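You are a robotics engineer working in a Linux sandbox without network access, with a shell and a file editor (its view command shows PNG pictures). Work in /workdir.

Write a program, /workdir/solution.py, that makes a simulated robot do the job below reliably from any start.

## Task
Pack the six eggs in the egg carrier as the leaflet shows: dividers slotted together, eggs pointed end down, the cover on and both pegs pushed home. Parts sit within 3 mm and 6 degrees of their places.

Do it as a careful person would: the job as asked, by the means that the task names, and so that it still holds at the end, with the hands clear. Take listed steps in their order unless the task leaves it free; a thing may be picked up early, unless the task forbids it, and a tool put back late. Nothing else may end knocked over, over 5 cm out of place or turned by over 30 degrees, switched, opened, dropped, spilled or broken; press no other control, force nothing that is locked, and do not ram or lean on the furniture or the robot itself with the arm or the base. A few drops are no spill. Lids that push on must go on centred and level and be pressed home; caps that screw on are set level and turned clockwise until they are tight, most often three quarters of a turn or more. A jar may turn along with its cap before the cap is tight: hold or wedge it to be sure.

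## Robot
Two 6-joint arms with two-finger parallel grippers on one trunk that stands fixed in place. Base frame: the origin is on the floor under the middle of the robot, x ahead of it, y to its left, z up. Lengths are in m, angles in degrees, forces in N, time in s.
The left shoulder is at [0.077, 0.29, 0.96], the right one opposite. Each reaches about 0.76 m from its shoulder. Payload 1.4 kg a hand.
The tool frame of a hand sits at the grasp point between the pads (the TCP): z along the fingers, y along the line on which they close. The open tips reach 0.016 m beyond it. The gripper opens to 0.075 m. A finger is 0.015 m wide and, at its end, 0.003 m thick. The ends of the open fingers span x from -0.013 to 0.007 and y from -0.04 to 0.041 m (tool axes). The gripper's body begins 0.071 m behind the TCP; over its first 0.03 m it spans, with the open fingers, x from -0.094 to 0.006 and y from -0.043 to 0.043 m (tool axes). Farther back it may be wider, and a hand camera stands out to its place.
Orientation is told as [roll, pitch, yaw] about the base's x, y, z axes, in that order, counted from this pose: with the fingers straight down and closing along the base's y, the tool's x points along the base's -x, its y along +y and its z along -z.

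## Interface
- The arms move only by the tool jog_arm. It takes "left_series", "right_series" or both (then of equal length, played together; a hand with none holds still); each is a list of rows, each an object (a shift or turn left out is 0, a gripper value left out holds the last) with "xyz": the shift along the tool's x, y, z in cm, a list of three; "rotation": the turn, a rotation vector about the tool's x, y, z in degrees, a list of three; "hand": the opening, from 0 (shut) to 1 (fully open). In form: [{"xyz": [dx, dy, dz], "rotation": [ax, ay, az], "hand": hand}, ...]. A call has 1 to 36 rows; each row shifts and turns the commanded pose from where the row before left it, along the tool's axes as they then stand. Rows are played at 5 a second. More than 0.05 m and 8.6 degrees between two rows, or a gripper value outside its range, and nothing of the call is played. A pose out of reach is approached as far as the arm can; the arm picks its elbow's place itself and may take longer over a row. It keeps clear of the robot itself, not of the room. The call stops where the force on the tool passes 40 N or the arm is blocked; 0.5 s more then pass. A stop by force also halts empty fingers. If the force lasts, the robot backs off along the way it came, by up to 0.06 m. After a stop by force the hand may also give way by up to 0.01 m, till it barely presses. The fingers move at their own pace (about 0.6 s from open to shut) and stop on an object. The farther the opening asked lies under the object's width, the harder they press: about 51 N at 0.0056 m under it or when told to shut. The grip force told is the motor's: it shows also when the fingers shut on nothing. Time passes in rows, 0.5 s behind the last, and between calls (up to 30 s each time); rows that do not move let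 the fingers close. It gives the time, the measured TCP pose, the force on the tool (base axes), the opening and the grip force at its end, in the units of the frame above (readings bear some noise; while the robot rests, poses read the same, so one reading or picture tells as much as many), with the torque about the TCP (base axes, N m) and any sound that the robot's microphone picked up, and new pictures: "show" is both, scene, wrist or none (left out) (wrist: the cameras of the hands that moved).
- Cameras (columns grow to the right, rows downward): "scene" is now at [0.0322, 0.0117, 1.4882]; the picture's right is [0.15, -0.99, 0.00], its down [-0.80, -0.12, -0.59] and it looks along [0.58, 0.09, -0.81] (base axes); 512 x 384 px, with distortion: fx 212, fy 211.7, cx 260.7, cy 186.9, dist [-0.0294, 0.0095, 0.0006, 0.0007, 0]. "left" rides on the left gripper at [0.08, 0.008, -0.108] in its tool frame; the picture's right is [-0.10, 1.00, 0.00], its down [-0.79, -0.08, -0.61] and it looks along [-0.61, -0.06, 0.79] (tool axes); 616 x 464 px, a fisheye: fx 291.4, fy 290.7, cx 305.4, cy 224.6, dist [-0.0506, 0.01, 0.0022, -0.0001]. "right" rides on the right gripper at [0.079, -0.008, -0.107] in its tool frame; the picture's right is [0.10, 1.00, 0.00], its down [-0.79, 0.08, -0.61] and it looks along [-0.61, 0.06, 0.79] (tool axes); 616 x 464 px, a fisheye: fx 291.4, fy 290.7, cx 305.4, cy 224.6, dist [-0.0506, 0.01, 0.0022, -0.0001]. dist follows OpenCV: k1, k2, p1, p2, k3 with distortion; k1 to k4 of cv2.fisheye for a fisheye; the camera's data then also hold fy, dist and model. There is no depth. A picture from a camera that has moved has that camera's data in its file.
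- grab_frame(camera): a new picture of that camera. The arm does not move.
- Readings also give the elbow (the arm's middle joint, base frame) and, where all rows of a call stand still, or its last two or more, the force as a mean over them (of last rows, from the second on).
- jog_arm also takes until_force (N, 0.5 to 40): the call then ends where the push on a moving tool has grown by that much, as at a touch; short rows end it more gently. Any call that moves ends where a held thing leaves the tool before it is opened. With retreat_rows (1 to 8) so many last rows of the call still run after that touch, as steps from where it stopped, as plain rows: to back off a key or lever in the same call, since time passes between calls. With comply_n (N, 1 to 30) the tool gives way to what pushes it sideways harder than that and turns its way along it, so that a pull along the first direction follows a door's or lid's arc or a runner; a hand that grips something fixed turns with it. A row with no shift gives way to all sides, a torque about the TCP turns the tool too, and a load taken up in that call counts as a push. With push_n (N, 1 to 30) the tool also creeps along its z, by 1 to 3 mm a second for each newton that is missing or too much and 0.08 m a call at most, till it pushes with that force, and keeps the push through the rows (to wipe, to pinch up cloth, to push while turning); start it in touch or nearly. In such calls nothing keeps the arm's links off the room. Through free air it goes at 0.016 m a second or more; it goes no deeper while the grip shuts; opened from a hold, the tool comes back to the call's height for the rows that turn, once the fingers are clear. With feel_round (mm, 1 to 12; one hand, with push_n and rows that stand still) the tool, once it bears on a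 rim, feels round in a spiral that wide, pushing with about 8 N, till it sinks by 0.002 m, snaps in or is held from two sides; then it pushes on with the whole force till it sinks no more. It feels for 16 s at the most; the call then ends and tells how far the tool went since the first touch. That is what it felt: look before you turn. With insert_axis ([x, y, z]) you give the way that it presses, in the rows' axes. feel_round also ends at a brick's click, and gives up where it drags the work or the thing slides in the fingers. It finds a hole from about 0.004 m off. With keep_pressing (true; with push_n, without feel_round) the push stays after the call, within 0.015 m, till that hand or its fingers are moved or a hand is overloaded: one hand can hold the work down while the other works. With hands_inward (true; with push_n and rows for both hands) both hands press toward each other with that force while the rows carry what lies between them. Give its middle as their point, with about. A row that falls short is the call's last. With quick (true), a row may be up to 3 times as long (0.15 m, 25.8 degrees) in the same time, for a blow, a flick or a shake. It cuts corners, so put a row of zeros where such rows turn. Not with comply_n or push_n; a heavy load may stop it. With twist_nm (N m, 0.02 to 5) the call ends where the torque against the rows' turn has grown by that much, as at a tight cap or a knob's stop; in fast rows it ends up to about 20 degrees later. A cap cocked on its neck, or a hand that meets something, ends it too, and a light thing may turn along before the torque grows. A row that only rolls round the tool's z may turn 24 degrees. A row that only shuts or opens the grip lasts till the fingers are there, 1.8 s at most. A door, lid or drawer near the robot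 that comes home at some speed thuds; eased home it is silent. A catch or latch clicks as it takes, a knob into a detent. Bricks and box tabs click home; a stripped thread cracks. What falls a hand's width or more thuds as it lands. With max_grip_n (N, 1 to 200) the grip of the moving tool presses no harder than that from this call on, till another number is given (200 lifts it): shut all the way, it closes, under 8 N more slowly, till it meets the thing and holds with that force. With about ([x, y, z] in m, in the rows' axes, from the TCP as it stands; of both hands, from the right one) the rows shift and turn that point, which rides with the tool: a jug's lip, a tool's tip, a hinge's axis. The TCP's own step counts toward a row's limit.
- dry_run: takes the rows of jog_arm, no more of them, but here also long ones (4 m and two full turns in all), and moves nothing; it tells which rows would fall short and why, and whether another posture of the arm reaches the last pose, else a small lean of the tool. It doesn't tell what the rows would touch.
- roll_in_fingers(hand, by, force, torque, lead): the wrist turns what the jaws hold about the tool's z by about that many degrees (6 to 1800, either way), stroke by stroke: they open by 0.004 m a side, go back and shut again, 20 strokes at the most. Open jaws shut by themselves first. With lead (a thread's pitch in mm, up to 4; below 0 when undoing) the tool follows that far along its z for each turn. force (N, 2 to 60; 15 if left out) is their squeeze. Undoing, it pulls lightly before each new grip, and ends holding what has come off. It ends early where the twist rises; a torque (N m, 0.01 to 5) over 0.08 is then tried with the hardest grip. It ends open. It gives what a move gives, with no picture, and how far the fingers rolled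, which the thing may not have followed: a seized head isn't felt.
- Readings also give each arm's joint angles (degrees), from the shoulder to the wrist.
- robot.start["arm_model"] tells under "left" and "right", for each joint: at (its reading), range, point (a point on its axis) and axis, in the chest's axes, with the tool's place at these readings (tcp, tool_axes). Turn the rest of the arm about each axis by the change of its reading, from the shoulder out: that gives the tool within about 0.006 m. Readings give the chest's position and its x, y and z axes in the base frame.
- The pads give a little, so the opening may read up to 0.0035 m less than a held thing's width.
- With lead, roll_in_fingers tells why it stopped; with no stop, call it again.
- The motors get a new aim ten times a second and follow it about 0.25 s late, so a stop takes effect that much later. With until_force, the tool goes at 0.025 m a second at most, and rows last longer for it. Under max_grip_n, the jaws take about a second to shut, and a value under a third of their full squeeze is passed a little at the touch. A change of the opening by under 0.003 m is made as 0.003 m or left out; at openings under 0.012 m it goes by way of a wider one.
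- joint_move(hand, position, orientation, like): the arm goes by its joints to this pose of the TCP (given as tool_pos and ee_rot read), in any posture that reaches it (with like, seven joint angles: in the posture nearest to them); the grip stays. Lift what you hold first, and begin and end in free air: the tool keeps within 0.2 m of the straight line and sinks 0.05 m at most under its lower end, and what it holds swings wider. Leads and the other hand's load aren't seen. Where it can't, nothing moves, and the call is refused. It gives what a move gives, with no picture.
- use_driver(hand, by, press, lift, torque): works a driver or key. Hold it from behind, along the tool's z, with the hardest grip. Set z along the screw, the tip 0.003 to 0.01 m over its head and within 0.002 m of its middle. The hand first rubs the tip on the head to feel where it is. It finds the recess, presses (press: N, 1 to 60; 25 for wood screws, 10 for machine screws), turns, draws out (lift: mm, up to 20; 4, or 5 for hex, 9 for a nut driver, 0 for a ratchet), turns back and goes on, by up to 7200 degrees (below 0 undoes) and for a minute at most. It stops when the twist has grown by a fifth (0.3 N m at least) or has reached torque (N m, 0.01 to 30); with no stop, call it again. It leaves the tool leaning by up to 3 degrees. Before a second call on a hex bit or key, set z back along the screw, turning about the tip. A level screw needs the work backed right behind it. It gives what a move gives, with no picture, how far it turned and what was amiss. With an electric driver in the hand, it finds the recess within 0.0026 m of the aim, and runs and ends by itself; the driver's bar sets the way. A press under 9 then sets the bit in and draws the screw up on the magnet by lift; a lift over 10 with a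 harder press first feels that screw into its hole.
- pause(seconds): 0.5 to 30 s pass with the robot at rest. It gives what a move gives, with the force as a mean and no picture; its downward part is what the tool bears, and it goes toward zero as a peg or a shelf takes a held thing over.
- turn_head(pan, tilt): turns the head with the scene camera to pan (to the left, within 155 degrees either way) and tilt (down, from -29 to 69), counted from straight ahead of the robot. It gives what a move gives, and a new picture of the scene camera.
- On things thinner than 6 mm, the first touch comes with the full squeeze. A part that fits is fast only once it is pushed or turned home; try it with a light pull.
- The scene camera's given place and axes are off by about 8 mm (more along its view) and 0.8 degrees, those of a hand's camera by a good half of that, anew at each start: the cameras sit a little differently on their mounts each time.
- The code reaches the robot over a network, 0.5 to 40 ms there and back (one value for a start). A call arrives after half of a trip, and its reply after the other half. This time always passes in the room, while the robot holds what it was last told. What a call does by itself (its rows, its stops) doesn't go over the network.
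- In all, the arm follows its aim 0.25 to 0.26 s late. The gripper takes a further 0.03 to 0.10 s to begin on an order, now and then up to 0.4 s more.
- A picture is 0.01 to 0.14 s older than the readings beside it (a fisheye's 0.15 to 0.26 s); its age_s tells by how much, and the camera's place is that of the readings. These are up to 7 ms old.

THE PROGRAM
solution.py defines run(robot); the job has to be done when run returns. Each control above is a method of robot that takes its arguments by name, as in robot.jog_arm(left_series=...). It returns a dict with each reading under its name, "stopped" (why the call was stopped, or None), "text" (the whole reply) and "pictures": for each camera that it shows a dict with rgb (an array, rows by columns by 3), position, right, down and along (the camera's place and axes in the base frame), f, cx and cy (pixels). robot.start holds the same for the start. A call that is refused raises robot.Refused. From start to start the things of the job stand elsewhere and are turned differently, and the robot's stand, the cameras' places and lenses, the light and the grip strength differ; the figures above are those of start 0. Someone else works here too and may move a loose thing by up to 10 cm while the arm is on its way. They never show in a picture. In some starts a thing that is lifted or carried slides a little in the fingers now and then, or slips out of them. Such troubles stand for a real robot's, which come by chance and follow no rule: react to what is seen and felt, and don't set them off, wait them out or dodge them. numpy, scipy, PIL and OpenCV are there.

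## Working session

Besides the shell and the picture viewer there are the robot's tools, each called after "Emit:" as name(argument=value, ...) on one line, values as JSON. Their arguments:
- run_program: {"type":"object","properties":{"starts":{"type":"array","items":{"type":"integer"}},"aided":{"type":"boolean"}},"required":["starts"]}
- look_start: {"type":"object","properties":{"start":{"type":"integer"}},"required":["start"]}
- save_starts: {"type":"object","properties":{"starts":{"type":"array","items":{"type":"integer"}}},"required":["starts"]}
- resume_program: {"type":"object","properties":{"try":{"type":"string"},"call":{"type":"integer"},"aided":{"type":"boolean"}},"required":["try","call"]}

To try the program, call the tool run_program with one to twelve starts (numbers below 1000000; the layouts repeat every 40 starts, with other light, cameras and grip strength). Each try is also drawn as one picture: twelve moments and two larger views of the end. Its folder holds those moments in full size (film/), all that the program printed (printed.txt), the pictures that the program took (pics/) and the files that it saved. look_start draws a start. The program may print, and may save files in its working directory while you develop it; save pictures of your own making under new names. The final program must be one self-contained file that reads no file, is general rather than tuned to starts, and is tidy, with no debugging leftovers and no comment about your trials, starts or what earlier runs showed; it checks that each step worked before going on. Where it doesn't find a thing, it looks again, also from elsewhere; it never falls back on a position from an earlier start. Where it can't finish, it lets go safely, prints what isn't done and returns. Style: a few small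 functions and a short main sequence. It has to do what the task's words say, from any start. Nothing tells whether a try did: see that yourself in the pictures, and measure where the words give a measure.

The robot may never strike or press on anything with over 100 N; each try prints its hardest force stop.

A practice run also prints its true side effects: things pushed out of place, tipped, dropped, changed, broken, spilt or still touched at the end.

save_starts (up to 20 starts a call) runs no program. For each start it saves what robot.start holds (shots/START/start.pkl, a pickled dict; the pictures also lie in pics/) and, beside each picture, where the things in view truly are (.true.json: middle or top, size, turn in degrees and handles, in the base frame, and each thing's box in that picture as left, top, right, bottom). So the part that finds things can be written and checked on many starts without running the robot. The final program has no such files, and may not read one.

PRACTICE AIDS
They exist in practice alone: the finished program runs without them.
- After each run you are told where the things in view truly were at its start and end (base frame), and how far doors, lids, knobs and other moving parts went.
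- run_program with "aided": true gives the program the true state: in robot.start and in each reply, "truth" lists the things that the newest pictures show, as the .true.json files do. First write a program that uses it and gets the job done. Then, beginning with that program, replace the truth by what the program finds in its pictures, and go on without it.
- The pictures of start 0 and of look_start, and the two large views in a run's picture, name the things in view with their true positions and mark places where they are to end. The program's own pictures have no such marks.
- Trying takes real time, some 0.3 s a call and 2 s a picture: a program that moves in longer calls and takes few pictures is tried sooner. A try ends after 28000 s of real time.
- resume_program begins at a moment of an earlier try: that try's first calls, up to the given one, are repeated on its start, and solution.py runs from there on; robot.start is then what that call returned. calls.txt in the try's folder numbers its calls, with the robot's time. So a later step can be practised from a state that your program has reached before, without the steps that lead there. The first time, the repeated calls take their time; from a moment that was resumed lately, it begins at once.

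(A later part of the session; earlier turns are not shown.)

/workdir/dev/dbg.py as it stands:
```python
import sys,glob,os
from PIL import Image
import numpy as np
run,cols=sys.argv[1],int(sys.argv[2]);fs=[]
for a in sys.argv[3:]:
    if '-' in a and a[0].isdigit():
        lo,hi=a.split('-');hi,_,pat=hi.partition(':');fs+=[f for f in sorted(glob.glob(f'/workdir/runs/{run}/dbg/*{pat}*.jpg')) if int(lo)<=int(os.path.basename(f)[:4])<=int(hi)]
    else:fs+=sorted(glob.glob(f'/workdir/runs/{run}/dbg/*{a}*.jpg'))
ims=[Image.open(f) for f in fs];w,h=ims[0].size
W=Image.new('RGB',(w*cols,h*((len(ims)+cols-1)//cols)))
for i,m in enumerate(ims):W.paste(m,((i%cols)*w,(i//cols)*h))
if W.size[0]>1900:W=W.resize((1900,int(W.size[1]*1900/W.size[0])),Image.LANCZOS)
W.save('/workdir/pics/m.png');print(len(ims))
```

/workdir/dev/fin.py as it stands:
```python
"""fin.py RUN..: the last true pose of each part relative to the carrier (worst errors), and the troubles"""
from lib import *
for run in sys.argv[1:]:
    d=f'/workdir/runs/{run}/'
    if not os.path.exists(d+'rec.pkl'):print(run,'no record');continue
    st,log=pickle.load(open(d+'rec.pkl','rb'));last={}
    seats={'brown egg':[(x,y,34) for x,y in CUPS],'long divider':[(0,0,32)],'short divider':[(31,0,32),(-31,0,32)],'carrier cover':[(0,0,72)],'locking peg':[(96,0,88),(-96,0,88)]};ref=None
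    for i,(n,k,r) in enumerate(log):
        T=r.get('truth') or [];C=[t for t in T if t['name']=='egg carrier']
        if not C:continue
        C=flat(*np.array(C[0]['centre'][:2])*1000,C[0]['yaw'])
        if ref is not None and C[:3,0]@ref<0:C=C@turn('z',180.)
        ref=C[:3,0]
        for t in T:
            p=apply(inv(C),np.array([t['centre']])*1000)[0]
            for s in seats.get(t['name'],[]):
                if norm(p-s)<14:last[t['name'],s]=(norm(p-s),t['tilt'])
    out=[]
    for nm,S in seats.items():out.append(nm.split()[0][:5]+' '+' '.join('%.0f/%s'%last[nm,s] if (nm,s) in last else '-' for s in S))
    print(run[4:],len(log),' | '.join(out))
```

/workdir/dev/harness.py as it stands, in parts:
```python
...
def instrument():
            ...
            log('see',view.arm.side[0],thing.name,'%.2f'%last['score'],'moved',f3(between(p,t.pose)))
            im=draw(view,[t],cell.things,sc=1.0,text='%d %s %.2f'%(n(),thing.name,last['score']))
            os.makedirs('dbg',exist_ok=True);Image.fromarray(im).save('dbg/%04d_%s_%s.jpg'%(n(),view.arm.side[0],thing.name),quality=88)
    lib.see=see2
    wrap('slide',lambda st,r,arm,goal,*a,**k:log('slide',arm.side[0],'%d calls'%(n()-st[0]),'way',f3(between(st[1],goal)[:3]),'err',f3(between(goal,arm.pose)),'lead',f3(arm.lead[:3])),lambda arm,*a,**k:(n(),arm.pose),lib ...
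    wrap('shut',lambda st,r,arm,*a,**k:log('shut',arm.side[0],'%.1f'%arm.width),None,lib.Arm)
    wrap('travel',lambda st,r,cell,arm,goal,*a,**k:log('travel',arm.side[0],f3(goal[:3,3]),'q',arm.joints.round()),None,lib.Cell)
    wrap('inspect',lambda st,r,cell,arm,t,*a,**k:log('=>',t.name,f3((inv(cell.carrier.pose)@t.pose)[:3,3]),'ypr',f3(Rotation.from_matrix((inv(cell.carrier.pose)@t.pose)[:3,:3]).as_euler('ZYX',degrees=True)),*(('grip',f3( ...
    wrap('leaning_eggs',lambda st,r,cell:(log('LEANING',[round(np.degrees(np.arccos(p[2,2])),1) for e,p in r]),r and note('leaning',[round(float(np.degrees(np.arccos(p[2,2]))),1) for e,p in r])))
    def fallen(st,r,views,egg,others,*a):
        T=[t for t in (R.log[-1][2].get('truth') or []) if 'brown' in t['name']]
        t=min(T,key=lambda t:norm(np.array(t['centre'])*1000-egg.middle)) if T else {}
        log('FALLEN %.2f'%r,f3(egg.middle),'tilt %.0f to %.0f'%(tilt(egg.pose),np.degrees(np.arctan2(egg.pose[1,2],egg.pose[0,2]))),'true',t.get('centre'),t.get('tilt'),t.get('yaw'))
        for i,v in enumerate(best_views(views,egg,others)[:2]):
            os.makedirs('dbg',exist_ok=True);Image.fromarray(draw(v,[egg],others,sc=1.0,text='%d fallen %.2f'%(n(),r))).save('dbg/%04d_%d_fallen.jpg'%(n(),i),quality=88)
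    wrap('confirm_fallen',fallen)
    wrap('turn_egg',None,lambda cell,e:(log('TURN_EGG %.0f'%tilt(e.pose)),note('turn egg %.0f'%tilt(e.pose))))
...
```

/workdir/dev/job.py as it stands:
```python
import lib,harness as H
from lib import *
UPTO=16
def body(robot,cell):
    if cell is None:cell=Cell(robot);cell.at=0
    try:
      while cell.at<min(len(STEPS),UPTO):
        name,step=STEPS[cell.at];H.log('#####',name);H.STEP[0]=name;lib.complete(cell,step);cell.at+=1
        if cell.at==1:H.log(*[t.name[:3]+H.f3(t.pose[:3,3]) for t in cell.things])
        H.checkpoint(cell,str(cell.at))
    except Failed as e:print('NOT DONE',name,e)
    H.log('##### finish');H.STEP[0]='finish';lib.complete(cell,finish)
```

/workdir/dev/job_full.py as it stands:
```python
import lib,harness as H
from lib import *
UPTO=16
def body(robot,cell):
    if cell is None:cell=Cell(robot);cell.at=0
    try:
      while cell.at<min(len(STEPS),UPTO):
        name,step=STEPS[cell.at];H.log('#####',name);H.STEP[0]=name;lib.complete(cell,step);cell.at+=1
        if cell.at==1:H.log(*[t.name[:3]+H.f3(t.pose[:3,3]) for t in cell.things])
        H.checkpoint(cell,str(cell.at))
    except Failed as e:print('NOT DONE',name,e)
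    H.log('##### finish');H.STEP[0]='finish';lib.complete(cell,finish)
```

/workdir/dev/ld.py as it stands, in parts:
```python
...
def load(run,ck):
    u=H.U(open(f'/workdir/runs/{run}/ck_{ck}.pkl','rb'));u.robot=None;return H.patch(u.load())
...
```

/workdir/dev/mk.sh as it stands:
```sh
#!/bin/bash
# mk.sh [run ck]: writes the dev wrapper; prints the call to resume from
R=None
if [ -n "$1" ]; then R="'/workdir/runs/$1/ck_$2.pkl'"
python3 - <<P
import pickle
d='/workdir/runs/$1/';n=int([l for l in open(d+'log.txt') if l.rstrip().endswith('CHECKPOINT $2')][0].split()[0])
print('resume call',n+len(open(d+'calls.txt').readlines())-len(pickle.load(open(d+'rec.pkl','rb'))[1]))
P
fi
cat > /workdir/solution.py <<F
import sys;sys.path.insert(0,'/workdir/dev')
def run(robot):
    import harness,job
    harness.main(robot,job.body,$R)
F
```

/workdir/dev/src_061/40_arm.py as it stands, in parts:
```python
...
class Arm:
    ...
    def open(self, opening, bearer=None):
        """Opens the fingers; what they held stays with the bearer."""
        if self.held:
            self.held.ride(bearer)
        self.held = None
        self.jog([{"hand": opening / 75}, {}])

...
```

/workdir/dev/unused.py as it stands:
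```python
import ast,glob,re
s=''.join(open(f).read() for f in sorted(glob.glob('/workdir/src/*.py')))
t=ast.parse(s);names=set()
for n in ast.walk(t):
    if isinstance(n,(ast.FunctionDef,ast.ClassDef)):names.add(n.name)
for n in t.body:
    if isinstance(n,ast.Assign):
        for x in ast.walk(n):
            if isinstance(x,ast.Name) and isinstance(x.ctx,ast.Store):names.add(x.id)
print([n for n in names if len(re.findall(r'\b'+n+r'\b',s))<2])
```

```bash
cd /workdir; cat src/30_vision.py; sed -n 160,200p src/20_shapes.py
```

```text
# ---------------------------------------------------------------- vision

class View:
    """A picture of a hand's camera, with the arm's readings at that moment."""

    def __init__(self, arm, picture, other=None):
        self.arm, self.joints, self.width = arm, arm.joints, arm.width
        self.rgb = cv2.GaussianBlur(picture["rgb"].astype(np.float32), (0, 0), 0.7)
        self.focal, self.centre = np.array([picture["f"], picture["fy"]]), np.array([picture["cx"], picture["cy"]])
        self.lens, self.other = picture["dist"], other and (other, other.joints, other.width)
        self.refresh()

    def refresh(self):
        """Takes up the arm's present calibration, and masks the grippers out."""
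        self.pose, self.maps = self.arm.tool_at(self.joints) @ self.arm.mount, {}
        free = np.zeros(self.rgb.shape[:2], np.uint8)
        cv2.circle(free, tuple(self.centre.astype(int).tolist()), 292, 1, -1)
        free[345:] = 0
        for arm, joints, width in filter(None, [(self.arm, self.joints, self.width), self.other]):
            for part in fingers(width) + ([] if arm is self.arm else HOUSINGS):
                points = apply(arm.tool_at(joints), part)
                if apply(inv(self.pose), points)[:, 2].min() > 5:
                    cv2.fillConvexPoly(free, cv2.convexHull(self.project(points).round().astype(np.int32)), 0)
        self.free = cv2.erode(free, np.ones((7, 7), np.uint8), borderValue=0)

    @property
    def eye(self):
        return self.pose[:3, 3]

    def project(self, points):
        local = (points - self.eye) @ self.pose[:3, :3]
        off = np.hypot(local[..., 0], local[..., 1]) + 1e-9
        angle = np.minimum(np.arctan2(off, local[..., 2]), 1.6)
        bent = angle * np.polyval([*self.lens[::-1], 1.0], angle ** 2)
        return self.centre + self.focal * local[..., :2] * (bent / off)[..., None]

    @staticmethod
    def at(image, pixels):
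        """Nearest pixel values; the image may be a stack whose layer is the third coordinate."""
        u = np.clip(pixels[..., 0] + 0.5, 0, image.shape[-1] - 1).astype(int)
        v = np.clip(pixels[..., 1] + 0.5, 0, image.shape[-2] - 1).astype(int)
        return image[v, u] if image.ndim == 2 else image[pixels[..., 2].astype(int), v, u]

    def colour(self, name):
        """How well each pixel matches a colour, from 0 to 1. Glaring pixels may be redder than they look."""
        if name not in self.maps:
            mean, spread = COLOURS[name]
            off = (tint(cv2.blur(self.rgb, (2, 2))) - tint(self.arm.white) - mean) / spread
            off[(self.rgb[..., 0] > 236) & (off[..., 0] < 0) & (name == "wood"), 0] = 0
            self.maps[name] = np.exp(-0.5 * (off ** 2).sum(2) ** 2 / 4).astype(np.float32) * self.free
        return self.maps[name]

    def nearness(self):
        """For each of twelve directions, how near each pixel is to an edge that runs that way."""
        if "edges" not in self.maps:
            gx, gy = (cv2.Sobel(self.rgb / self.arm.white, cv2.CV_32F, i, 1 - i) / 8 for i in (1, 0))
            xx, xy, yy = (gx * gx).sum(2), (gx * gy).sum(2), (gy * gy).sum(2)
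            angle, size = np.arctan2(2 * xy, xx - yy) / 2, np.sqrt((xx + yy + np.hypot(xx - yy, 2 * xy)) / 2)
            parts = [(2000 * size * f(angle)).astype(np.int16) for f in (np.cos, np.sin)]
            edges = (cv2.Canny(*parts, 45, 80, L2gradient=True) > 0) & (self.free > 0)
            layers = [~(edges & (np.abs(np.sin(angle - k * np.pi / 12)) < 0.3)) for k in range(12)]
            distance = np.array([cv2.distanceTransform(m.astype(np.uint8), cv2.DIST_L2, 3) for m in layers])
            self.maps["edges"] = 1 / (1 + np.minimum(distance, 50) ** 2 / 5)
        return self.maps["edges"]

    def normals(self, points, directions):
        run = self.project(points + 0.1 * directions) - self.project(points)
        return run[:, ::-1] * (-1, 1) / (norm(run, axis=1, keepdims=True) + 1e-9)

    def find_edges(self, pixels, normals, window, dark_to_light=False):
        """The distance along each normal to the likeliest edge within the window; nan where there is none."""
        steps = np.arange(-window - 1, window + 1.01, 0.5)
        grid = pixels[:, None] + steps[:, None] * normals[:, None]
        sideways = (normals[:, ::-1] * (-1, 1))[:, None]
        profile = sum(cv2.remap(self.rgb, (grid + k * sideways).astype(np.float32), None, cv2.INTER_LINEAR)
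                      for k in (-1.2, 0, 1.2)) / (3 * self.arm.white)
        rise = profile[:, 2:] - profile[:, :-2]
        slope = rise.mean(2) if dark_to_light else norm(rise, axis=2)
        strength = slope / (profile[:, 2:] + profile[:, :-2]).mean(2) if dark_to_light else np.minimum(slope, 0.2)
        peak = (slope[:, 1:-1] >= slope[:, 2:]) & (slope[:, 1:-1] > slope[:, :-2])
        merit = peak * strength[:, 1:-1] * np.exp(-(steps[2:-2] / window) ** 2 * (0.5 if dark_to_light else 1))
        rows, best = np.arange(len(pixels)), merit.argmax(1) + 1
        before, top, after = slope[rows, best - 1], slope[rows, best], slope[rows, best + 1]
        offset = steps[best + 1] + 0.25 * (before - after) / np.minimum(before - 2 * top + after, -1e-6)
        return np.where((merit.max(1) > 0) & (strength[rows, best] > 0.035), offset, np.nan)

    def outline(self, thing, others=(), masked=True):
        """The points on a thing's edges that this view can see, and the edges' directions."""
        points, directions = thing.shape.edges(apply(inv(thing.pose), self.eye[None])[0])
        points, directions = apply(thing.pose, points), directions @ thing.pose[:3, :3].T
        seen = self.at(self.free, self.project(points)) > 0 if masked else np.ones(len(points), bool)
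        for body in ([] if thing.shape is EGG else [thing]) + [o for o in others if o is not thing.original]:
            seen[seen] = ~body.hides(points[seen], self.eye)
        return points[seen], directions[seen]

    def shows(self, thing, others=()):
        """How much of a thing's outline is in plain view."""
        return len(self.outline(thing, others)[0]) / (len(self.outline(thing, masked=False)[0]) + 1)

    def match(self, thing, moves, others=()):
        """A quick score for a thing's edges and colour after each of many small moves."""
        points, directions = self.outline(thing, others, masked=False)
        if len(points) < 8:
            return np.zeros(len(moves))
        some = np.linspace(0, len(points) - 1, min(len(points), 130)).astype(int)
        points, normals = points[some], self.normals(points[some], directions[some])
        layer = np.round(np.arctan2(normals[:, 1], normals[:, 0]) * 12 / np.pi) % 12
        pixels = self.project(apply(moves, points))
        free = self.at(self.free, pixels)
        near = self.at(self.nearness(), np.dstack([pixels, np.broadcast_to(layer, free.shape)])) * free
        inside = self.project(apply(moves, 0.7 * points[::4] + 0.3 * thing.middle))
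        colour = self.at(self.colour(thing.shape.colour), inside)
        return (near.sum(1) + 2 * colour.sum(1)) / (free.sum(1) + 0.25 * len(points))

    def agreement(self, thing, others=(), within=1.1):
        """How much of a thing's outline and colour this view shows where it should be, from 0 to 1."""
        points, directions = self.outline(thing, others)
        if len(points) < 15:
            return 0.0
        hits = np.abs(self.find_edges(self.project(points), self.normals(points, directions), 2)) < within
        inside = self.project(0.7 * points + 0.3 * thing.middle)
        colour = self.at(self.colour(thing.shape.colour), inside).sum() / (self.at(self.free, inside).sum() + 3)
        return hits.sum() / (len(points) + 5) * min(1.0, (0.3 if thing.shape.radius < 100 else 0.6) + 1.4 * colour)


def tint(rgb):
    red, green, blue = np.moveaxis(np.log(rgb + 8), -1, 0)
    return np.stack([red - green, green - blue, green], -1)


def fit(views, freedom, others=()):
    """Moves things and views till the things' edges match the pictures.

    freedom maps each of them that may move to a frame, and to how far it may shift and turn in that frame.
    """
    bodies = list(freedom)
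    starts = [body.pose for body in bodies]
    stiffness = np.concatenate([freedom[body][1] for body in bodies]) ** -2.0
    moves = np.zeros(6 * len(bodies))
    for window in (5, 4, 3, 3, 2, 2):
        slopes, offsets = [np.zeros((0, len(moves)))], [np.zeros(0)]
        for view, thing in product(views, [body for body in bodies if isinstance(body, Thing)]):
            points, directions = view.outline(thing, others)
            if len(points) == 0:
                continue
            pixels, normals = view.project(points), view.normals(points, directions)
            offset = view.find_edges(pixels, normals, window)
            pull = np.stack([((view.project(points + 0.1 * e) - pixels) * normals).sum(1) * 10 for e in np.eye(3)], 1)
            slope = np.zeros((len(points), len(bodies), 6))
            for body, sign in ((thing, 1), (view, -1)):
                if body in freedom:
                    frame = freedom[body][0]
                    lever, force = apply(inv(frame), points), sign * pull @ frame[:3, :3]
                    slope[:, bodies.index(body)] = np.c_[force, np.radians(np.cross(lever, force))]
            slopes.append(slope.reshape(len(points), -1)[np.isfinite(offset)])
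            offsets.append(offset[np.isfinite(offset)])
        slope, offset, step = np.concatenate(slopes), np.concatenate(offsets), np.zeros(len(moves))
        for scale in (window, window / 2, window / 4, window / 4):
            weighted = slope.T * 0.7 / (1 + ((offset - slope @ step) / scale) ** 2)
            step = np.linalg.solve(weighted @ slope + np.diag(stiffness), weighted @ offset - stiffness * moves)
        moves += step
        for body, start, move in zip(bodies, starts, moves.reshape(-1, 6)):
            frame = freedom[body][0]
            body.pose = frame @ to_pose(move) @ inv(frame) @ start


def search(view, thing, frame, reach, angle, others=()):
    """The likeliest poses of a thing that is shifted by up to reach and turned by up to angle in the frame's plane."""
    step = max(2.2 * norm(thing.middle - view.eye) / view.focal[0], reach / 16)
    grid = np.mgrid[-reach:reach + step / 2:step, -reach:reach + step / 2:step].reshape(2, -1).T
    moves = shift(*(grid[norm(grid, axis=1) <= reach + step] @ frame[:3, :2].T).T)
    count = int(np.radians(angle) * thing.shape.radius / step / 1.3 + 0.5)
    found = []
    for turned in np.linspace(-angle, angle, 2 * count + 1) if count else [0.0]:
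        trial = thing.copy(frame @ turn("z", turned) @ inv(frame))
        score = view.match(trial, moves, others) * (1 - 0.03 * norm(moves[:, :3, 3], axis=1) / reach)
        found.append((score.max(), moves[score.argmax()] @ trial.pose))
    scores = np.array([0] + [score for score, _ in found] + [0])
    peaks = [found[i] for i in np.flatnonzero((scores[1:-1] >= scores[:-2]) & (scores[1:-1] > scores[2:]))]
    return [pose for _, pose in sorted(peaks, key=lambda peak: -peak[0])[:3]]


def shake(view, thing, slack, others=()):
    """Improves a rough pose by trying many small changes of its distance, place and tilt."""
    random = np.random.default_rng(0)
    for scale in (1, 1, 0.7, 0.5, 0.3):
        ray = (thing.middle - view.eye) / norm(thing.middle - view.eye)
        draws = random.normal(size=(1500, 7)) * scale * (np.arange(1500) > 0)[:, None]
        moves = shift(*(thing.middle + 3 * draws[:, :3] + 1.5 * slack[0] * draws[:, 6:] * ray).T)
        moves[:, :3, :3] = Rotation.from_rotvec(0.8 * slack[1] * draws[:, 3:6], degrees=True).as_matrix()
        moves = moves @ shift(*-thing.middle)
        thing.pose = moves[view.match(thing, moves, others).argmax()] @ thing.pose


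def locate(view, thing, reach, angle, others=(), slack=(1.5, 0.4), frame=None, rises=(0,)):
    """Sets a thing's pose to where the view shows it, and returns how well that agrees.

    It is sought in the frame's plane (its own, if none is given), which it may leave by the slack (mm, degrees).
    The search begins at each of the rises, given in slacks. A large slack is for a camera that is not yet calibrated.
    """
    start = thing.pose
    best = (0.0, 0.0, start)
    angle = min(angle, thing.shape.symmetry / 2) if frame is None else angle
    spread = np.array([4, 4, slack[0], slack[1], slack[1], 4 if angle else slack[1]])
    for rise in (0, 2, -2, 4, -4, 6, -6) if slack[0] > 5 else rises:
        thing.pose = shift(z=rise * slack[0]) @ start
        for thing.pose in search(view, thing, thing.pose if frame is None else frame, reach, angle, others):
            if slack[0] > 5:
                shake(view, thing, slack, others)
            fit([view], {thing: (thing.pose if frame is None else frame, spread)}, others)
            score = view.agreement(thing, others)
            best = max(best, (score - 0.03 * abs(rise) / slack[0], score, thing.pose), key=lambda option: option[0])
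            if best[1] > 0.9:
                break
        if best[1] > 0.85:
            break
    _, score, thing.pose = best
    return score


def spots(views, shape, size):
    """Places on the table that stand out by a shape's colour over about that size, the best first."""
    x, y = np.mgrid[100:860:3.0, -680:760:3.0]
    places = np.stack([x, y, np.full_like(x, TABLE + shape.middle[2])], -1)
    total, weight = 0, 0.05
    for view in views:
        pixels, nearness = view.project(places), (300 / norm(places - view.eye, axis=-1)) ** 2
        total = total + view.at(view.colour(shape.colour), pixels) * nearness
        weight = weight + view.at(view.free, pixels) * nearness
    score, around = (cv2.GaussianBlur(total / weight, (0, 0), size / k) for k in (12, 4))
    score = (score - around) * ((x > TABLE_EDGE) & (x < 800 - shape.radius) & (np.abs(y - 40) < 640))
    peaks = (score == cv2.dilate(score, np.ones((int(size / 4) * 2 + 1,) * 2))) & (score > 0.07)
    return places[peaks][np.argsort(-score[peaks])][:, :2]


# ---------------------------------------------------------------- calibration

NEAR_BODY = np.array([0.0, 11.0, 94.0, 74.0, 0.0, 0.0])
OFFSET_SPREAD = np.array([0.7, 0.7, 1.2, 2.5, 2.0, 2.5] * 2 + [2.5] * 6)


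def measure_table_colour(views):
    """The colour of the table top: the commonest among the lighter half of what lies on it."""
    x, y = np.mgrid[300:560:5.0, -400:500:5.0]
    samples = []
    for view in views:
        pixels = view.project(np.stack([x, y, np.full_like(x, TABLE)], -1))
        u, v = pixels[view.at(view.free, pixels) > 0].round().astype(int).T
        samples.append(view.rgb[v, u])
    samples = np.concatenate(samples)
    samples = samples[samples[:, 2] > np.percentile(samples[:, 2], 45)]
    return np.median(samples, 0).astype(np.float32)


def fit_mount(arm, views):
    """Finds how the camera sits on the hand from the fingers' outlines."""
    nominal, spread, move = arm.mount, np.array([4.4, 2.5, 4.7, 0.4, 0.4, 0.4]), np.zeros(6)

    def project(view, move, points):
        view.pose = shift(*move[:3]) @ nominal @ to_pose(np.r_[0, 0, 0, move[3:]])
        return view.project(points)

    for window in (24, 20, 14, 10, 7, 5, 4, 3, 2, 2):
        matches = []
        for view, sign in product(views, (1, -1)):
            tip = [(6.2, 0.8, 15.6), (6.2, 2.2, 15.6)]
            lines = [(FINGER_FRONT, (0, sign, 0)), (tip, (0, 0, 1)), (FINGER_REAR, (0, -sign, 0))]
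            for line, outward in lines[:3 if view.width > 35 else 2]:
                points, directions = along(finger(line, view.width, sign), 0.4 if line is tip else 2)
                pixels, normals = project(view, move, points), view.normals(points, directions)
                away = view.project(points + 0.1 * np.array(outward)) - pixels
                normals *= np.sign((away * normals).sum(1, keepdims=True))
                offset = view.find_edges(pixels, normals, window, dark_to_light=True)
                good = np.isfinite(offset)
                matches.append((view, points[good], (pixels + offset[:, None] * normals)[good], normals[good]))

        def misfit(move):
            errors = np.concatenate([((project(v, move, p) - seen) * n).sum(1) for v, p, seen, n in matches])
            return np.r_[np.sign(errors) * np.sqrt(np.log1p((4 * errors / window) ** 2)) / 2, move / spread]

        move = least_squares(misfit, move, max_nfev=8).x
    arm.mount = shift(*move[:3]) @ nominal @ to_pose(np.r_[0, 0, 0, move[3:]])


def fit_offsets(arms, things, sightings):
    """Finds the arms' offsets and roots and the things' poses from (view, thing, its pose as that camera saw it).

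    Returns each sighting's misfit.
    """
    hand, part = np.array([(arms.index(view.arm), things.index(thing)) for view, thing, _ in sightings]).T
    joints, nominal = np.array([view.joints for view, _, _ in sightings]), np.array([arm.nominal for arm in arms])
    seen = np.array([view.arm.mount @ pose for view, _, pose in sightings])
    spread = np.repeat([1.3, 0.3], 3) * norm([pose[:3, 3] for _, _, pose in sightings], axis=1)[:, None] / 300

    def unpack(x):
        """A root is shifted so that the tool is read about right when it is near the body."""
        offsets = x[:12].reshape(2, 6)
        moved = between(forward(np.zeros(3), NEAR_BODY), forward(np.zeros(3), NEAR_BODY + offsets))[:, :3]
        return offsets, nominal - moved + x[12:18].reshape(2, 3), flat(*x[18:].reshape(-1, 3).T)

    def misfits(x):
        offsets, roots, poses = unpack(x)
        return between(poses[part], forward(roots[hand].T, joints + offsets[hand]) @ seen) / spread

    x = guess = np.concatenate([np.zeros(18)] + [(*thing.pose[:2, 3], heading(thing.pose)) for thing in things])
    doubt = np.r_[OFFSET_SPREAD, np.full(3 * len(things), 100)]
    for loss in ("linear", "soft_l1"):
        x = least_squares(lambda x: np.r_[misfits(x).ravel(), (x - guess) / doubt], x, loss=loss, f_scale=2).x
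    offsets, roots, poses = unpack(x)
    for i, arm in enumerate(arms):
        arm.offsets, arm.root = offsets[i], roots[i]
    for thing, pose in zip(things, poses):
        thing.pose = pose
    return norm(misfits(x), axis=1)
RACK, FULL_RACK, FULL_TRAY = rack_shape([]), rack_shape(RACK_SLOTS), FullTrayShape()

# Where the parts belong, relative to the carrier.
DIVIDER_SEATS = [shift(z=20.0), shift(31, 0, 20) @ turn("z", 90.0), shift(-31, 0, 20) @ turn("z", 90.0)]
EGG_SEATS = [shift(x, y, EGG_SEAT) for x, y in CUPS]
COVER_SEAT = shift(z=44.0)
PEG_SEATS = [shift(96, 0, 78) @ turn("z", 180.0), shift(-96, 0, 78)]

# With the cover on, the carrier is told by the cover's edges.
COVERED = Shape("wood", [apply(COVER_SEAT, line) for line in COVER.lines],
                [*CARRIER.boxes, *apply(COVER_SEAT, COVER.boxes), ((-93, -62.5, 20), (93, 62.5, 71))])

# A finger's outer front edge and inner rear edge in the tool frame, with y counted from its pad.
FINGER_FRONT = [(6, 3.1, 14.5), (6, 5.4, 2), (6, 7.6, -11), (6, 14.7, -28), (6, 21.4, -44)]
FINGER_REAR = [(-7.1, 0.3, 14.5), (-15.4, 0.2, 5), (-24.6, 0.6, -5), (-33.6, 1.3, -15), (-42.7, 1.9, -25)]


def finger_surface(sections):
    """Points on a stretch of finger whose cross sections are given as (z, x of the rear edge, thickness)."""
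    rings = [[(6, 0, z), (6, thick, z), (rear, thick, z), (rear, 0, z)]
             for z, rear, thick in [sections[0], *along(sections, 7.5)[0]]]
    return np.concatenate([np.r_[ring, along(ring[1:3], 9)[0], along(ring[2:], 9)[0]] for ring in rings])


BLADE = finger_surface([(15.6, -8.5, 3), (14.5, -8.5, 3.1), (2, -18.2, 5.4), (-11, -30, 7.6), (-28, -45.5, 14.7)])
HEEL = finger_surface([(-28, -46, 15.5), (-36, -55, 20), (-43, -70, 23), (-47.5, -93, 28), (-70, -93, 28)])


def finger(points, width, sign):
    return (np.asarray(points, float) + (0, width / 2, 0)) * (1, sign, 1)


def fingers(width):
    return [finger(part, width, sign) for part in (BLADE, HEEL) for sign in (1, -1)]


class Thing:
    """A part. It stands on the table, or moves with its bearer: a hand or another part."""

    def __init__(self, name, shape, pose, bearer=None):
        self.name, self.shape, self.bearer, self.local = name, shape, bearer, pose
```

```bash
cd /workdir; sed -i "s/wrap('leaning_eggs',lambda st,r,cell:/wrap('leaning_eggs',lambda st,r,cell,most:/" dev/harness.py; python3 dev/unused.py; python3 dev/far.py 062_start184 | head -4; cp dev/job_full.py dev/job.py; dev/mk.sh
```

```text
[]
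062_start184 0 [335.  36.] -89 tray [ 427. -205.  748.]
  div 0.6  div 0.9  div 0.5
  egg 15 r p22  egg 10 r p22  egg 10 r p22  egg 12 r p22  egg 15 r p22  egg 12 r p12
  cover 0.8 0
```

Emit:
run_program(starts=[139,142,143,145,146,147,148,150,151,152,153,154], aided=true)

```text
start 139: the program ran to its end; ended at 1144 s after 1097 calls; force stops 0; side effects: none; picture: runs/063_start139/film.png
truly, at the start (base frame, m): egg carrier middle [0.363, 0.173, 0.791], turned 31.0 degrees; long divider middle [0.41, 0.49, 0.76], turned -90.0 degrees; short divider middle [0.46, 0.49, 0.76], turned -90.0 degrees; short divider middle [0.51, 0.49, 0.76], turned -90.0 degrees; brown egg middle [0.247, -0.025, 0.774], turned -90.0 degrees; brown egg middle [0.322, -0.025, 0.774], turned -90.0 degrees; brown egg middle [0.247, -0.1, 0.774], turned -90.0 degrees; brown egg middle [0.322, -0.1, 0.774], turned -90.0 degrees; brown egg middle [0.247, -0.175, 0.774], turned -90.0 degrees; brown egg middle [0.322, -0.175, 0.774], turned -90.0 degrees; carrier cover middle [0.269, 0.472, 0.768], turned -86.0 degrees; locking peg middle [0.439, 0.004, 0.75], turned 105.0 degrees; locking peg middle [0.438, -0.067, 0.75], turned -118.0 degrees; leaflet middle [0.663, 0.022, 0.873], turned -74.0 degrees
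truly, at the end (base frame, m): egg carrier middle [0.336, 0.14, 0.791], turned 89.0 degrees; long divider middle [0.336, 0.14, 0.772], turned 89.0 degrees; short divider middle [0.336, 0.171, 0.772], turned 179.0 degrees; short divider middle [0.335, 0.11, 0.772], turned -1.0 degrees; brown egg middle [0.368, 0.202, 0.774], turned -61.0 degrees; brown egg middle [0.306, 0.203, 0.774], turned 22.0 degrees; brown egg middle [0.367, 0.14, 0.774], turned 29.0 degrees; brown egg middle [0.305, 0.141, 0.774], turned -151.0 degrees; brown egg middle [0.366, 0.077, 0.774], turned -157.0 degrees; brown egg middle [0.304, 0.079, 0.774], turned -80.0 degrees; carrier cover middle [0.269, 0.472, 0.768], turned -86.0 degrees; locking peg middle [0.426, 0.14, 0.75], turned 110.0 degrees; locking peg middle [0.438, -0.067, 0.75], turned -118.0 degrees
807 egg 4 of 6 / slide : the right arm was stopped: it can go no farther
810 egg 4 of 6 / slide : the right arm was stopped: it can go no farther
1096 leaning [141.1]
1096 turn egg 140
1096 standing the eggs upright / turn_egg : the egg or its place is out of reach
1096 turn egg 140
1096 standing the eggs upright / turn_egg : the egg or its place is out of reach
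1096 turn egg 140
1096 standing the eggs upright / turn_egg : the egg or its place is out of reach
1096 turn egg 140
1096 standing the eggs upright / turn_egg : the egg or its place is out of reach
1096 turn egg 140
1096 standing the eggs upright / turn_egg : the egg or its place is out of reach
1096 turn egg 140
1096 standing the eggs upright / turn_egg : the egg or its place is out of reach
1096 turn egg 140
1096 standing the eggs upright / turn_egg : the egg or its place is out of reach
1096 turn egg 140
1096 standing the eggs upright / turn_egg : the egg or its place is out of reach
NOT DONE standing the eggs upright the egg or its place is out of reach
cpu 247

start 142: the program ran to its end; ended at 1582 s after 1500 calls; force stops 0; side effects: none; picture: runs/063_start142/film.png
truly, at the start (base frame, m): egg carrier middle [0.358, 0.151, 0.791], turned -139.0 degrees; long divider middle [0.41, 0.44, 0.76], turned -90.0 degrees; short divider middle [0.46, 0.44, 0.76], turned -90.0 degrees; short divider middle [0.51, 0.44, 0.76], turned -90.0 degrees; brown egg middle [0.247, -0.075, 0.774], turned -90.0 degrees; brown egg middle [0.419, -0.053, 0.768], turned 170.0 degrees; brown egg middle [0.247, -0.15, 0.774], turned -90.0 degrees; brown egg middle [0.322, -0.15, 0.774], turned -90.0 degrees; brown egg middle [0.247, -0.225, 0.774], turned -90.0 degrees; brown egg middle [0.322, -0.225, 0.774], turned -90.0 degrees; carrier cover middle [0.293, 0.431, 0.768], turned 80.0 degrees; locking peg middle [0.505, -0.024, 0.75], turned -166.0 degrees; locking peg middle [0.411, -0.219, 0.75], turned 103.0 degrees; leaflet middle [0.708, 0.038, 0.873], turned -84.0 degrees
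truly, at the end (base frame, m): egg carrier middle [0.339, 0.117, 0.791], turned -90.0 degrees; carrier cover middle [0.338, 0.118, 0.812], turned -90.0 degrees; locking peg middle [0.339, 0.213, 0.828], turned 90.0 degrees; locking peg middle [0.339, 0.021, 0.828], turned -90.0 degrees
486 slide noted [41.8 39.9] [0.0 0.0 -12.4]
1066 leaning [4.4]
1168 the cover / travel : the left arm was stopped: stopped in row 4 (left hand): the held thing left the tool; the commanded pose is now the measured one
cpu 251

start 143: the program ran to its end; ended at 1564 s after 1587 calls; force stops 0; side effects: none; picture: runs/063_start143/film.png
truly, at the start (base frame, m): egg carrier middle [0.466, 0.03, 0.791], turned 158.0 degrees; long divider middle [0.51, 0.34, 0.76], turned -90.0 degrees; short divider middle [0.56, 0.34, 0.76], turned -90.0 degrees; short divider middle [0.61, 0.34, 0.76], turned -90.0 degrees; brown egg middle [0.347, -0.175, 0.774], turned -90.0 degrees; brown egg middle [0.422, -0.175, 0.774], turned -90.0 degrees; brown egg middle [0.347, -0.25, 0.774], turned -90.0 degrees; brown egg middle [0.422, -0.25, 0.774], turned -90.0 degrees; brown egg middle [0.487, -0.439, 0.768], turned 16.0 degrees; brown egg middle [0.422, -0.325, 0.774], turned -90.0 degrees; carrier cover middle [0.373, 0.322, 0.768], turned 103.0 degrees; locking peg middle [0.537, -0.142, 0.75], turned 133.0 degrees; locking peg middle [0.511, -0.36, 0.75], turned -35.0 degrees
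truly, at the end (base frame, m): egg carrier middle [0.341, 0.002, 0.791], turned 91.0 degrees; carrier cover middle [0.341, 0.002, 0.812], turned 91.0 degrees; locking peg middle [0.34, 0.098, 0.828], turned 91.0 degrees; locking peg middle [0.343, -0.095, 0.828], turned -89.0 degrees
1131 leaning [5.3]
cpu 236

start 145: the program ran to its end; ended at 1454 s after 1443 calls; force stops 0; side effects: none; picture: runs/063_start145/film.png
truly, at the start (base frame, m): egg carrier middle [0.396, 0.04, 0.791], turned 5.0 degrees; long divider middle [0.46, 0.34, 0.76], turned -90.0 degrees; short divider middle [0.51, 0.34, 0.76], turned -90.0 degrees; short divider middle [0.56, 0.34, 0.76], turned -90.0 degrees; brown egg middle [0.297, -0.175, 0.774], turned -90.0 degrees; brown egg middle [0.427, -0.164, 0.768], turned 164.0 degrees; brown egg middle [0.297, -0.25, 0.774], turned -90.0 degrees; brown egg middle [0.372, -0.25, 0.774], turned -90.0 degrees; brown egg middle [0.297, -0.325, 0.774], turned -90.0 degrees; brown egg middle [0.372, -0.325, 0.774], turned -90.0 degrees; carrier cover middle [0.327, 0.312, 0.768], turned -102.0 degrees; locking peg middle [0.488, -0.225, 0.75], turned -7.0 degrees; locking peg middle [0.488, -0.409, 0.75], turned -18.0 degrees
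truly, at the end (base frame, m): egg carrier middle [0.336, 0.002, 0.791], turned -89.0 degrees; carrier cover middle [0.336, 0.003, 0.812], turned 91.0 degrees; locking peg middle [0.339, -0.094, 0.828], turned -89.0 degrees; locking peg middle [0.335, 0.098, 0.828], turned 91.0 degrees
865 egg 4 of 6 / inspect : the egg is not where it was
cpu 249

start 146: the program ran to its end; ended at 1429 s after 1440 calls; force stops 0; side effects: none; picture: runs/063_start146/film.png
truly, at the start (base frame, m): egg carrier middle [0.418, 0.182, 0.791], turned -86.0 degrees; long divider middle [0.46, 0.44, 0.76], turned -90.0 degrees; short divider middle [0.51, 0.44, 0.76], turned -90.0 degrees; short divider middle [0.56, 0.44, 0.76], turned -90.0 degrees; brown egg middle [0.297, -0.075, 0.774], turned -90.0 degrees; brown egg middle [0.372, -0.075, 0.774], turned -90.0 degrees; brown egg middle [0.297, -0.15, 0.774], turned -90.0 degrees; brown egg middle [0.372, -0.15, 0.774], turned -90.0 degrees; brown egg middle [0.297, -0.225, 0.774], turned -90.0 degrees; brown egg middle [0.372, -0.225, 0.774], turned -90.0 degrees; carrier cover middle [0.309, 0.505, 0.768], turned -86.0 degrees; locking peg middle [0.525, 0.023, 0.75], turned -143.0 degrees; locking peg middle [0.567, -0.223, 0.75], turned -112.0 degrees
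truly, at the end (base frame, m): egg carrier middle [0.339, 0.089, 0.791], turned -89.0 degrees; carrier cover middle [0.339, 0.088, 0.812], turned 91.0 degrees; locking peg middle [0.337, 0.185, 0.828], turned 91.0 degrees; locking peg middle [0.341, -0.009, 0.828], turned -89.0 degrees
cpu 189

start 147: the program ran to its end; ended at 1513 s after 1478 calls; force stops 0; side effects: none; picture: runs/063_start147/film.png
truly, at the start (base frame, m): egg carrier middle [0.309, 0.025, 0.791], turned -11.0 degrees; long divider middle [0.41, 0.34, 0.76], turned -90.0 degrees; short divider middle [0.46, 0.34, 0.76], turned -90.0 degrees; short divider middle [0.51, 0.34, 0.76], turned -90.0 degrees; brown egg middle [0.247, -0.175, 0.774], turned -90.0 degrees; brown egg middle [0.322, -0.175, 0.774], turned -90.0 degrees; brown egg middle [0.247, -0.25, 0.774], turned -90.0 degrees; brown egg middle [0.322, -0.25, 0.774], turned -90.0 degrees; brown egg middle [0.247, -0.325, 0.774], turned -90.0 degrees; brown egg middle [0.322, -0.325, 0.774], turned -90.0 degrees; carrier cover middle [0.288, 0.3, 0.768], turned 96.0 degrees; locking peg middle [0.437, -0.17, 0.75], turned 92.0 degrees; locking peg middle [0.42, -0.322, 0.75], turned 108.0 degrees; leaflet middle [0.617, -0.025, 0.873], turned -82.0 degrees
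truly, at the end (base frame, m): egg carrier middle [0.338, -0.001, 0.791], turned -89.0 degrees; carrier cover middle [0.338, 0.0, 0.812], turned 91.0 degrees; locking peg middle [0.337, 0.095, 0.828], turned 91.0 degrees; locking peg middle [0.34, -0.097, 0.828], turned -89.0 degrees
1018 leaning [4.7]
cpu 216

start 148: the program ran to its end; ended at 1438 s after 1460 calls; force stops 0; side effects: none; picture: runs/063_start148/film.png
truly, at the start (base frame, m): egg carrier middle [0.424, 0.081, 0.791], turned -13.0 degrees; long divider middle [0.51, 0.34, 0.76], turned -90.0 degrees; short divider middle [0.56, 0.34, 0.76], turned -90.0 degrees; short divider middle [0.61, 0.34, 0.76], turned -90.0 degrees; brown egg middle [0.347, -0.175, 0.774], turned -90.0 degrees; brown egg middle [0.422, -0.175, 0.774], turned -90.0 degrees; brown egg middle [0.347, -0.25, 0.774], turned -90.0 degrees; brown egg middle [0.422, -0.25, 0.774], turned -90.0 degrees; brown egg middle [0.469, -0.473, 0.768], turned 59.0 degrees; brown egg middle [0.422, -0.325, 0.774], turned -90.0 degrees; carrier cover middle [0.385, 0.371, 0.768], turned -92.0 degrees; locking peg middle [0.459, -0.09, 0.75], turned -81.0 degrees; locking peg middle [0.494, -0.361, 0.75], turned 77.0 degrees
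truly, at the end (base frame, m): egg carrier middle [0.334, -0.001, 0.791], turned 90.0 degrees; carrier cover middle [0.335, -0.001, 0.812], turned 90.0 degrees; locking peg middle [0.333, -0.097, 0.828], turned -90.0 degrees; locking peg middle [0.334, 0.095, 0.828], turned 90.0 degrees
cpu 196

start 150: the program ran to its end; ended at 1502 s after 1545 calls; force stops 0; side effects: none; picture: runs/063_start150/film.png
truly, at the start (base frame, m): egg carrier middle [0.481, 0.049, 0.791], turned 34.0 degrees; long divider middle [0.51, 0.39, 0.76], turned -90.0 degrees; short divider middle [0.56, 0.39, 0.76], turned -90.0 degrees; short divider middle [0.61, 0.39, 0.76], turned -90.0 degrees; brown egg middle [0.347, -0.125, 0.774], turned -90.0 degrees; brown egg middle [0.422, -0.125, 0.774], turned -90.0 degrees; brown egg middle [0.347, -0.2, 0.774], turned -90.0 degrees; brown egg middle [0.422, -0.2, 0.774], turned -90.0 degrees; brown egg middle [0.479, -0.424, 0.768], turned 118.0 degrees; brown egg middle [0.583, -0.365, 0.768], turned 35.0 degrees; carrier cover middle [0.368, 0.329, 0.768], turned -94.0 degrees; locking peg middle [0.625, -0.117, 0.75], turned 131.0 degrees; locking peg middle [0.509, -0.302, 0.75], turned 98.0 degrees
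truly, at the end (base frame, m): egg carrier middle [0.339, 0.036, 0.791], turned 90.0 degrees; carrier cover middle [0.339, 0.037, 0.812], turned 90.0 degrees; locking peg middle [0.339, 0.132, 0.828], turned 90.0 degrees; locking peg middle [0.338, -0.06, 0.828], turned -90.0 degrees
975 egg 5 of 6 / inspect : the egg is not where it was
cpu 224

start 151: the program ran to its end; ended at 1569 s after 1565 calls; force stops 0; side effects: none; picture: runs/063_start151/film.png
truly, at the start (base frame, m): egg carrier middle [0.468, 0.196, 0.791], turned -164.0 degrees; long divider middle [0.46, 0.44, 0.76], turned -90.0 degrees; short divider middle [0.51, 0.44, 0.76], turned -90.0 degrees; short divider middle [0.56, 0.44, 0.76], turned -90.0 degrees; brown egg middle [0.297, -0.075, 0.774], turned -90.0 degrees; brown egg middle [0.427, -0.039, 0.768], turned -6.0 degrees; brown egg middle [0.297, -0.15, 0.774], turned -90.0 degrees; brown egg middle [0.372, -0.15, 0.774], turned -90.0 degrees; brown egg middle [0.391, -0.345, 0.768], turned -111.0 degrees; brown egg middle [0.372, -0.225, 0.774], turned -90.0 degrees; carrier cover middle [0.345, 0.452, 0.768], turned -98.0 degrees; locking peg middle [0.582, -0.044, 0.75], turned -99.0 degrees; locking peg middle [0.546, -0.251, 0.75], turned 38.0 degrees; leaflet middle [0.745, 0.139, 0.873], turned -84.0 degrees
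truly, at the end (base frame, m): egg carrier middle [0.334, 0.118, 0.791], turned 91.0 degrees; brown egg middle [0.304, 0.056, 0.774], turned -87.0 degrees; carrier cover middle [0.334, 0.119, 0.812], turned 91.0 degrees; locking peg middle [0.332, 0.214, 0.828], turned 91.0 degrees; locking peg middle [0.335, 0.022, 0.828], turned -89.0 degrees
cpu 258

start 152: the program ran to its end; ended at 1445 s after 1476 calls; force stops 0; side effects: none; picture: runs/063_start152/film.png
truly, at the start (base frame, m): egg carrier middle [0.404, 0.049, 0.791], turned -137.0 degrees; long divider middle [0.41, 0.34, 0.76], turned -90.0 degrees; short divider middle [0.46, 0.34, 0.76], turned -90.0 degrees; short divider middle [0.51, 0.34, 0.76], turned -90.0 degrees; brown egg middle [0.247, -0.175, 0.774], turned -90.0 degrees; brown egg middle [0.322, -0.175, 0.774], turned -90.0 degrees; brown egg middle [0.247, -0.25, 0.774], turned -90.0 degrees; brown egg middle [0.322, -0.25, 0.774], turned -90.0 degrees; brown egg middle [0.247, -0.325, 0.774], turned -90.0 degrees; brown egg middle [0.322, -0.325, 0.774], turned -90.0 degrees; carrier cover middle [0.26, 0.344, 0.768], turned -90.0 degrees; locking peg middle [0.512, -0.158, 0.75], turned 32.0 degrees; locking peg middle [0.447, -0.182, 0.75], turned -63.0 degrees; leaflet middle [0.697, -0.008, 0.873], turned -103.0 degrees
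truly, at the end (base frame, m): egg carrier middle [0.336, -0.001, 0.791], turned -90.0 degrees; carrier cover middle [0.335, -0.002, 0.812], turned 90.0 degrees; locking peg middle [0.336, 0.095, 0.828], turned 90.0 degrees; locking peg middle [0.335, -0.099, 0.828], turned -90.0 degrees
cpu 203

start 153: the program ran to its end; ended at 1511 s after 1544 calls; force stops 0; side effects: none; picture: runs/063_start153/film.png
truly, at the start (base frame, m): egg carrier middle [0.455, 0.169, 0.791], turned -38.0 degrees; long divider middle [0.46, 0.44, 0.76], turned -90.0 degrees; short divider middle [0.51, 0.44, 0.76], turned -90.0 degrees; short divider middle [0.56, 0.44, 0.76], turned -90.0 degrees; brown egg middle [0.297, -0.075, 0.774], turned -90.0 degrees; brown egg middle [0.372, -0.075, 0.774], turned -90.0 degrees; brown egg middle [0.297, -0.15, 0.774], turned -90.0 degrees; brown egg middle [0.372, -0.15, 0.774], turned -90.0 degrees; brown egg middle [0.318, -0.33, 0.768], turned -4.0 degrees; brown egg middle [0.429, -0.279, 0.768], turned 28.0 degrees; carrier cover middle [0.319, 0.481, 0.768], turned -85.0 degrees; locking peg middle [0.505, -0.06, 0.75], turned 147.0 degrees; locking peg middle [0.506, -0.134, 0.75], turned -60.0 degrees; leaflet middle [0.73, -0.006, 0.873], turned -82.0 degrees
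truly, at the end (base frame, m): egg carrier middle [0.34, 0.088, 0.791], turned -90.0 degrees; carrier cover middle [0.34, 0.087, 0.812], turned 90.0 degrees; locking peg middle [0.339, 0.184, 0.828], turned 90.0 degrees; locking peg middle [0.341, -0.009, 0.828], turned -90.0 degrees
417 egg 1 of 6 / approach : the egg is not where it was
557 egg 1 of 6 / inspect : the egg is not where it was
cpu 233

start 154: the program ran to its end; ended at 1574 s after 1559 calls; force stops 0; side effects: none; picture: runs/063_start154/film.png
truly, at the start (base frame, m): egg carrier middle [0.446, -0.043, 0.791], turned -118.0 degrees; long divider middle [0.51, 0.29, 0.76], turned -90.0 degrees; short divider middle [0.56, 0.29, 0.76], turned -90.0 degrees; short divider middle [0.61, 0.29, 0.76], turned -90.0 degrees; brown egg middle [0.347, -0.225, 0.774], turned -90.0 degrees; brown egg middle [0.422, -0.225, 0.774], turned -90.0 degrees; brown egg middle [0.347, -0.3, 0.774], turned -90.0 degrees; brown egg middle [0.422, -0.3, 0.774], turned -90.0 degrees; brown egg middle [0.456, -0.451, 0.768], turned 71.0 degrees; brown egg middle [0.474, -0.376, 0.768], turned -178.0 degrees; carrier cover middle [0.374, 0.283, 0.768], turned -82.0 degrees; locking peg middle [0.603, -0.249, 0.75], turned -160.0 degrees; locking peg middle [0.557, -0.398, 0.75], turned -34.0 degrees
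truly, at the end (base frame, m): egg carrier middle [0.335, -0.002, 0.791], turned -90.0 degrees; carrier cover middle [0.335, -0.004, 0.812], turned -90.0 degrees; locking peg middle [0.335, 0.094, 0.828], turned 89.0 degrees; locking peg middle [0.334, -0.1, 0.828], turned -90.0 degrees
cpu 277
```

```bash
cd /workdir; python3 dev/fin.py $(cd runs; ls -d 063_*); awk '/##### standing/{p=1} p' runs/063_start139/log.txt | head -12; python3 dev/dbg.py 063_start139 2 1088-1097; python3 - <<'E'
import pickle,numpy as np
st,log=pickle.load(open('/workdir/runs/063_start139/rec.pkl','rb'));prev=None
for i,(n,k,d) in enumerate(log):
    T=[t for t in d.get('truth') or [] if 'peg' in t['name'] and t['centre'][1]>-.05]
    if T:
        c=(np.array(T[0]['centre'])*1000).round()
        if prev is None or np.abs(c-prev).max()>1:print(i+1,c,(np.array(d['right_tool_pos'])*1000).round(),d['right_ee_rot'],round(d['right_width']*1000));prev=c
E
```

```text
start139 1097 brown 0/2 0/0 1/1 0/0 1/1 0/1 | long 0/0 | short 1/0 1/0 | carri - | locki - -
start142 1500 brown 0/0 0/3 0/1 0/1 1/0 1/1 | long 1/0 | short 1/0 1/0 | carri 1/0 | locki 0/0 0/0
start143 1587 brown 1/3 0/3 1/1 0/1 1/0 1/0 | long 0/0 | short 2/0 1/0 | carri 0/0 | locki 1/0 1/0
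start145 1443 brown 0/0 1/0 0/1 1/2 0/1 1/2 | long 0/0 | short 1/0 0/0 | carri 1/0 | locki 1/0 1/0
start146 1440 brown 0/1 0/0 0/0 0/0 0/1 0/0 | long 1/0 | short 1/0 0/0 | carri 1/0 | locki 2/0 0/0
start147 1478 brown 1/1 1/1 1/0 1/2 1/2 1/0 | long 0/0 | short 1/0 1/0 | carri 1/0 | locki 0/0 1/0
start148 1460 brown 0/0 0/3 0/0 0/1 0/0 0/0 | long 1/0 | short 1/0 0/0 | carri 1/0 | locki 0/0 1/0
start150 1545 brown 0/2 0/1 0/2 0/1 0/1 0/1 | long 0/0 | short 1/0 1/0 | carri 1/0 | locki 0/0 1/0
start151 1565 brown 0/0 1/1 0/0 1/3 0/0 1/1 | long 1/0 | short 1/0 1/0 | carri 1/0 | locki 0/0 1/0
start152 1476 brown 0/0 0/2 0/0 0/1 0/2 0/0 | long 0/0 | short 1/0 0/0 | carri 1/0 | locki 2/0 0/0
start153 1544 brown 1/0 0/2 1/0 0/2 1/1 0/1 | long 1/0 | short 1/0 1/0 | carri 1/0 | locki 1/0 1/0
start154 1559 brown 1/1 1/0 1/1 1/2 0/0 0/0 | long 1/0 | short 1/0 0/0 | carri 2/0 | locki 2/0 0/0
1088  ##### standing the eggs upright
1089    travel l [260.0 420.0 990.0] q [ 28.  -8. 110.  70.  -3. -24.]
1090    travel r [291.4 146.1 884.4] q [ 74.  53.  53.  70. -12.  87.]
1092    see r carrier 0.96 moved [-1.0 5.9 0.9 0.8 -0.5 0.5]
1093    travel r [260.0 -320.0 990.0] q [ -6. -20. 116.  69.  -0.   3.]
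1094    travel l [313.6 98.9 888.3] q [-51.  28.  96.  65.  13. -50.]
1096    see l carrier 0.97 moved [0.1 -3.1 0.5 -0.6 0.3 -0.7]
1096    FALLEN 0.90 [366.6 68.9 761.6] tilt 140 to -105 true [0.366, 0.077, 0.774] 2 -157.0
1096  LEANING [np.float64(141.1)]
1096  TURN_EGG 140
1096  FAILED in turn_egg : the egg or its place is out of reach
1096  RECOVER
6
1 [439.   4. 750.] [ 262. -319.  989.] [-0.2, -9.5, 0.3] 75
470 [441.   5. 750.] [ 260. -319.  992.] [0.7, -15.9, -3.0] 75
471 [448.  13. 750.] [ 260. -319.  992.] [0.7, -15.9, -3.0] 75
709 [449.  17. 750.] [ 259. -319.  993.] [0.7, -15.9, -3.2] 75
710 [450.  23. 750.] [ 259. -319.  993.] [0.7, -15.9, -3.2] 75
711 [451.  38. 750.] [ 259. -319.  993.] [0.7, -15.9, -3.2] 75
712 [437.  53. 750.] [ 259. -319.  993.] [0.7, -15.9, -3.2] 75
713 [438.  57. 750.] [ 259. -319.  993.] [0.7, -15.9, -3.2] 75
714 [440.  68. 750.] [ 259. -319.  993.] [0.7, -15.9, -3.1] 75
715 [432. 106. 750.] [ 259. -319.  993.] [0.7, -15.9, -3.2] 75
716 [430. 114. 750.] [ 259. -319.  993.] [0.7, -15.9, -3.2] 75
717 [429. 126. 750.] [ 259. -319.  993.] [0.7, -15.9, -3.2] 75
718 [426. 140. 750.] [ 259. -319.  993.] [0.7, -15.9, -3.2] 75
```

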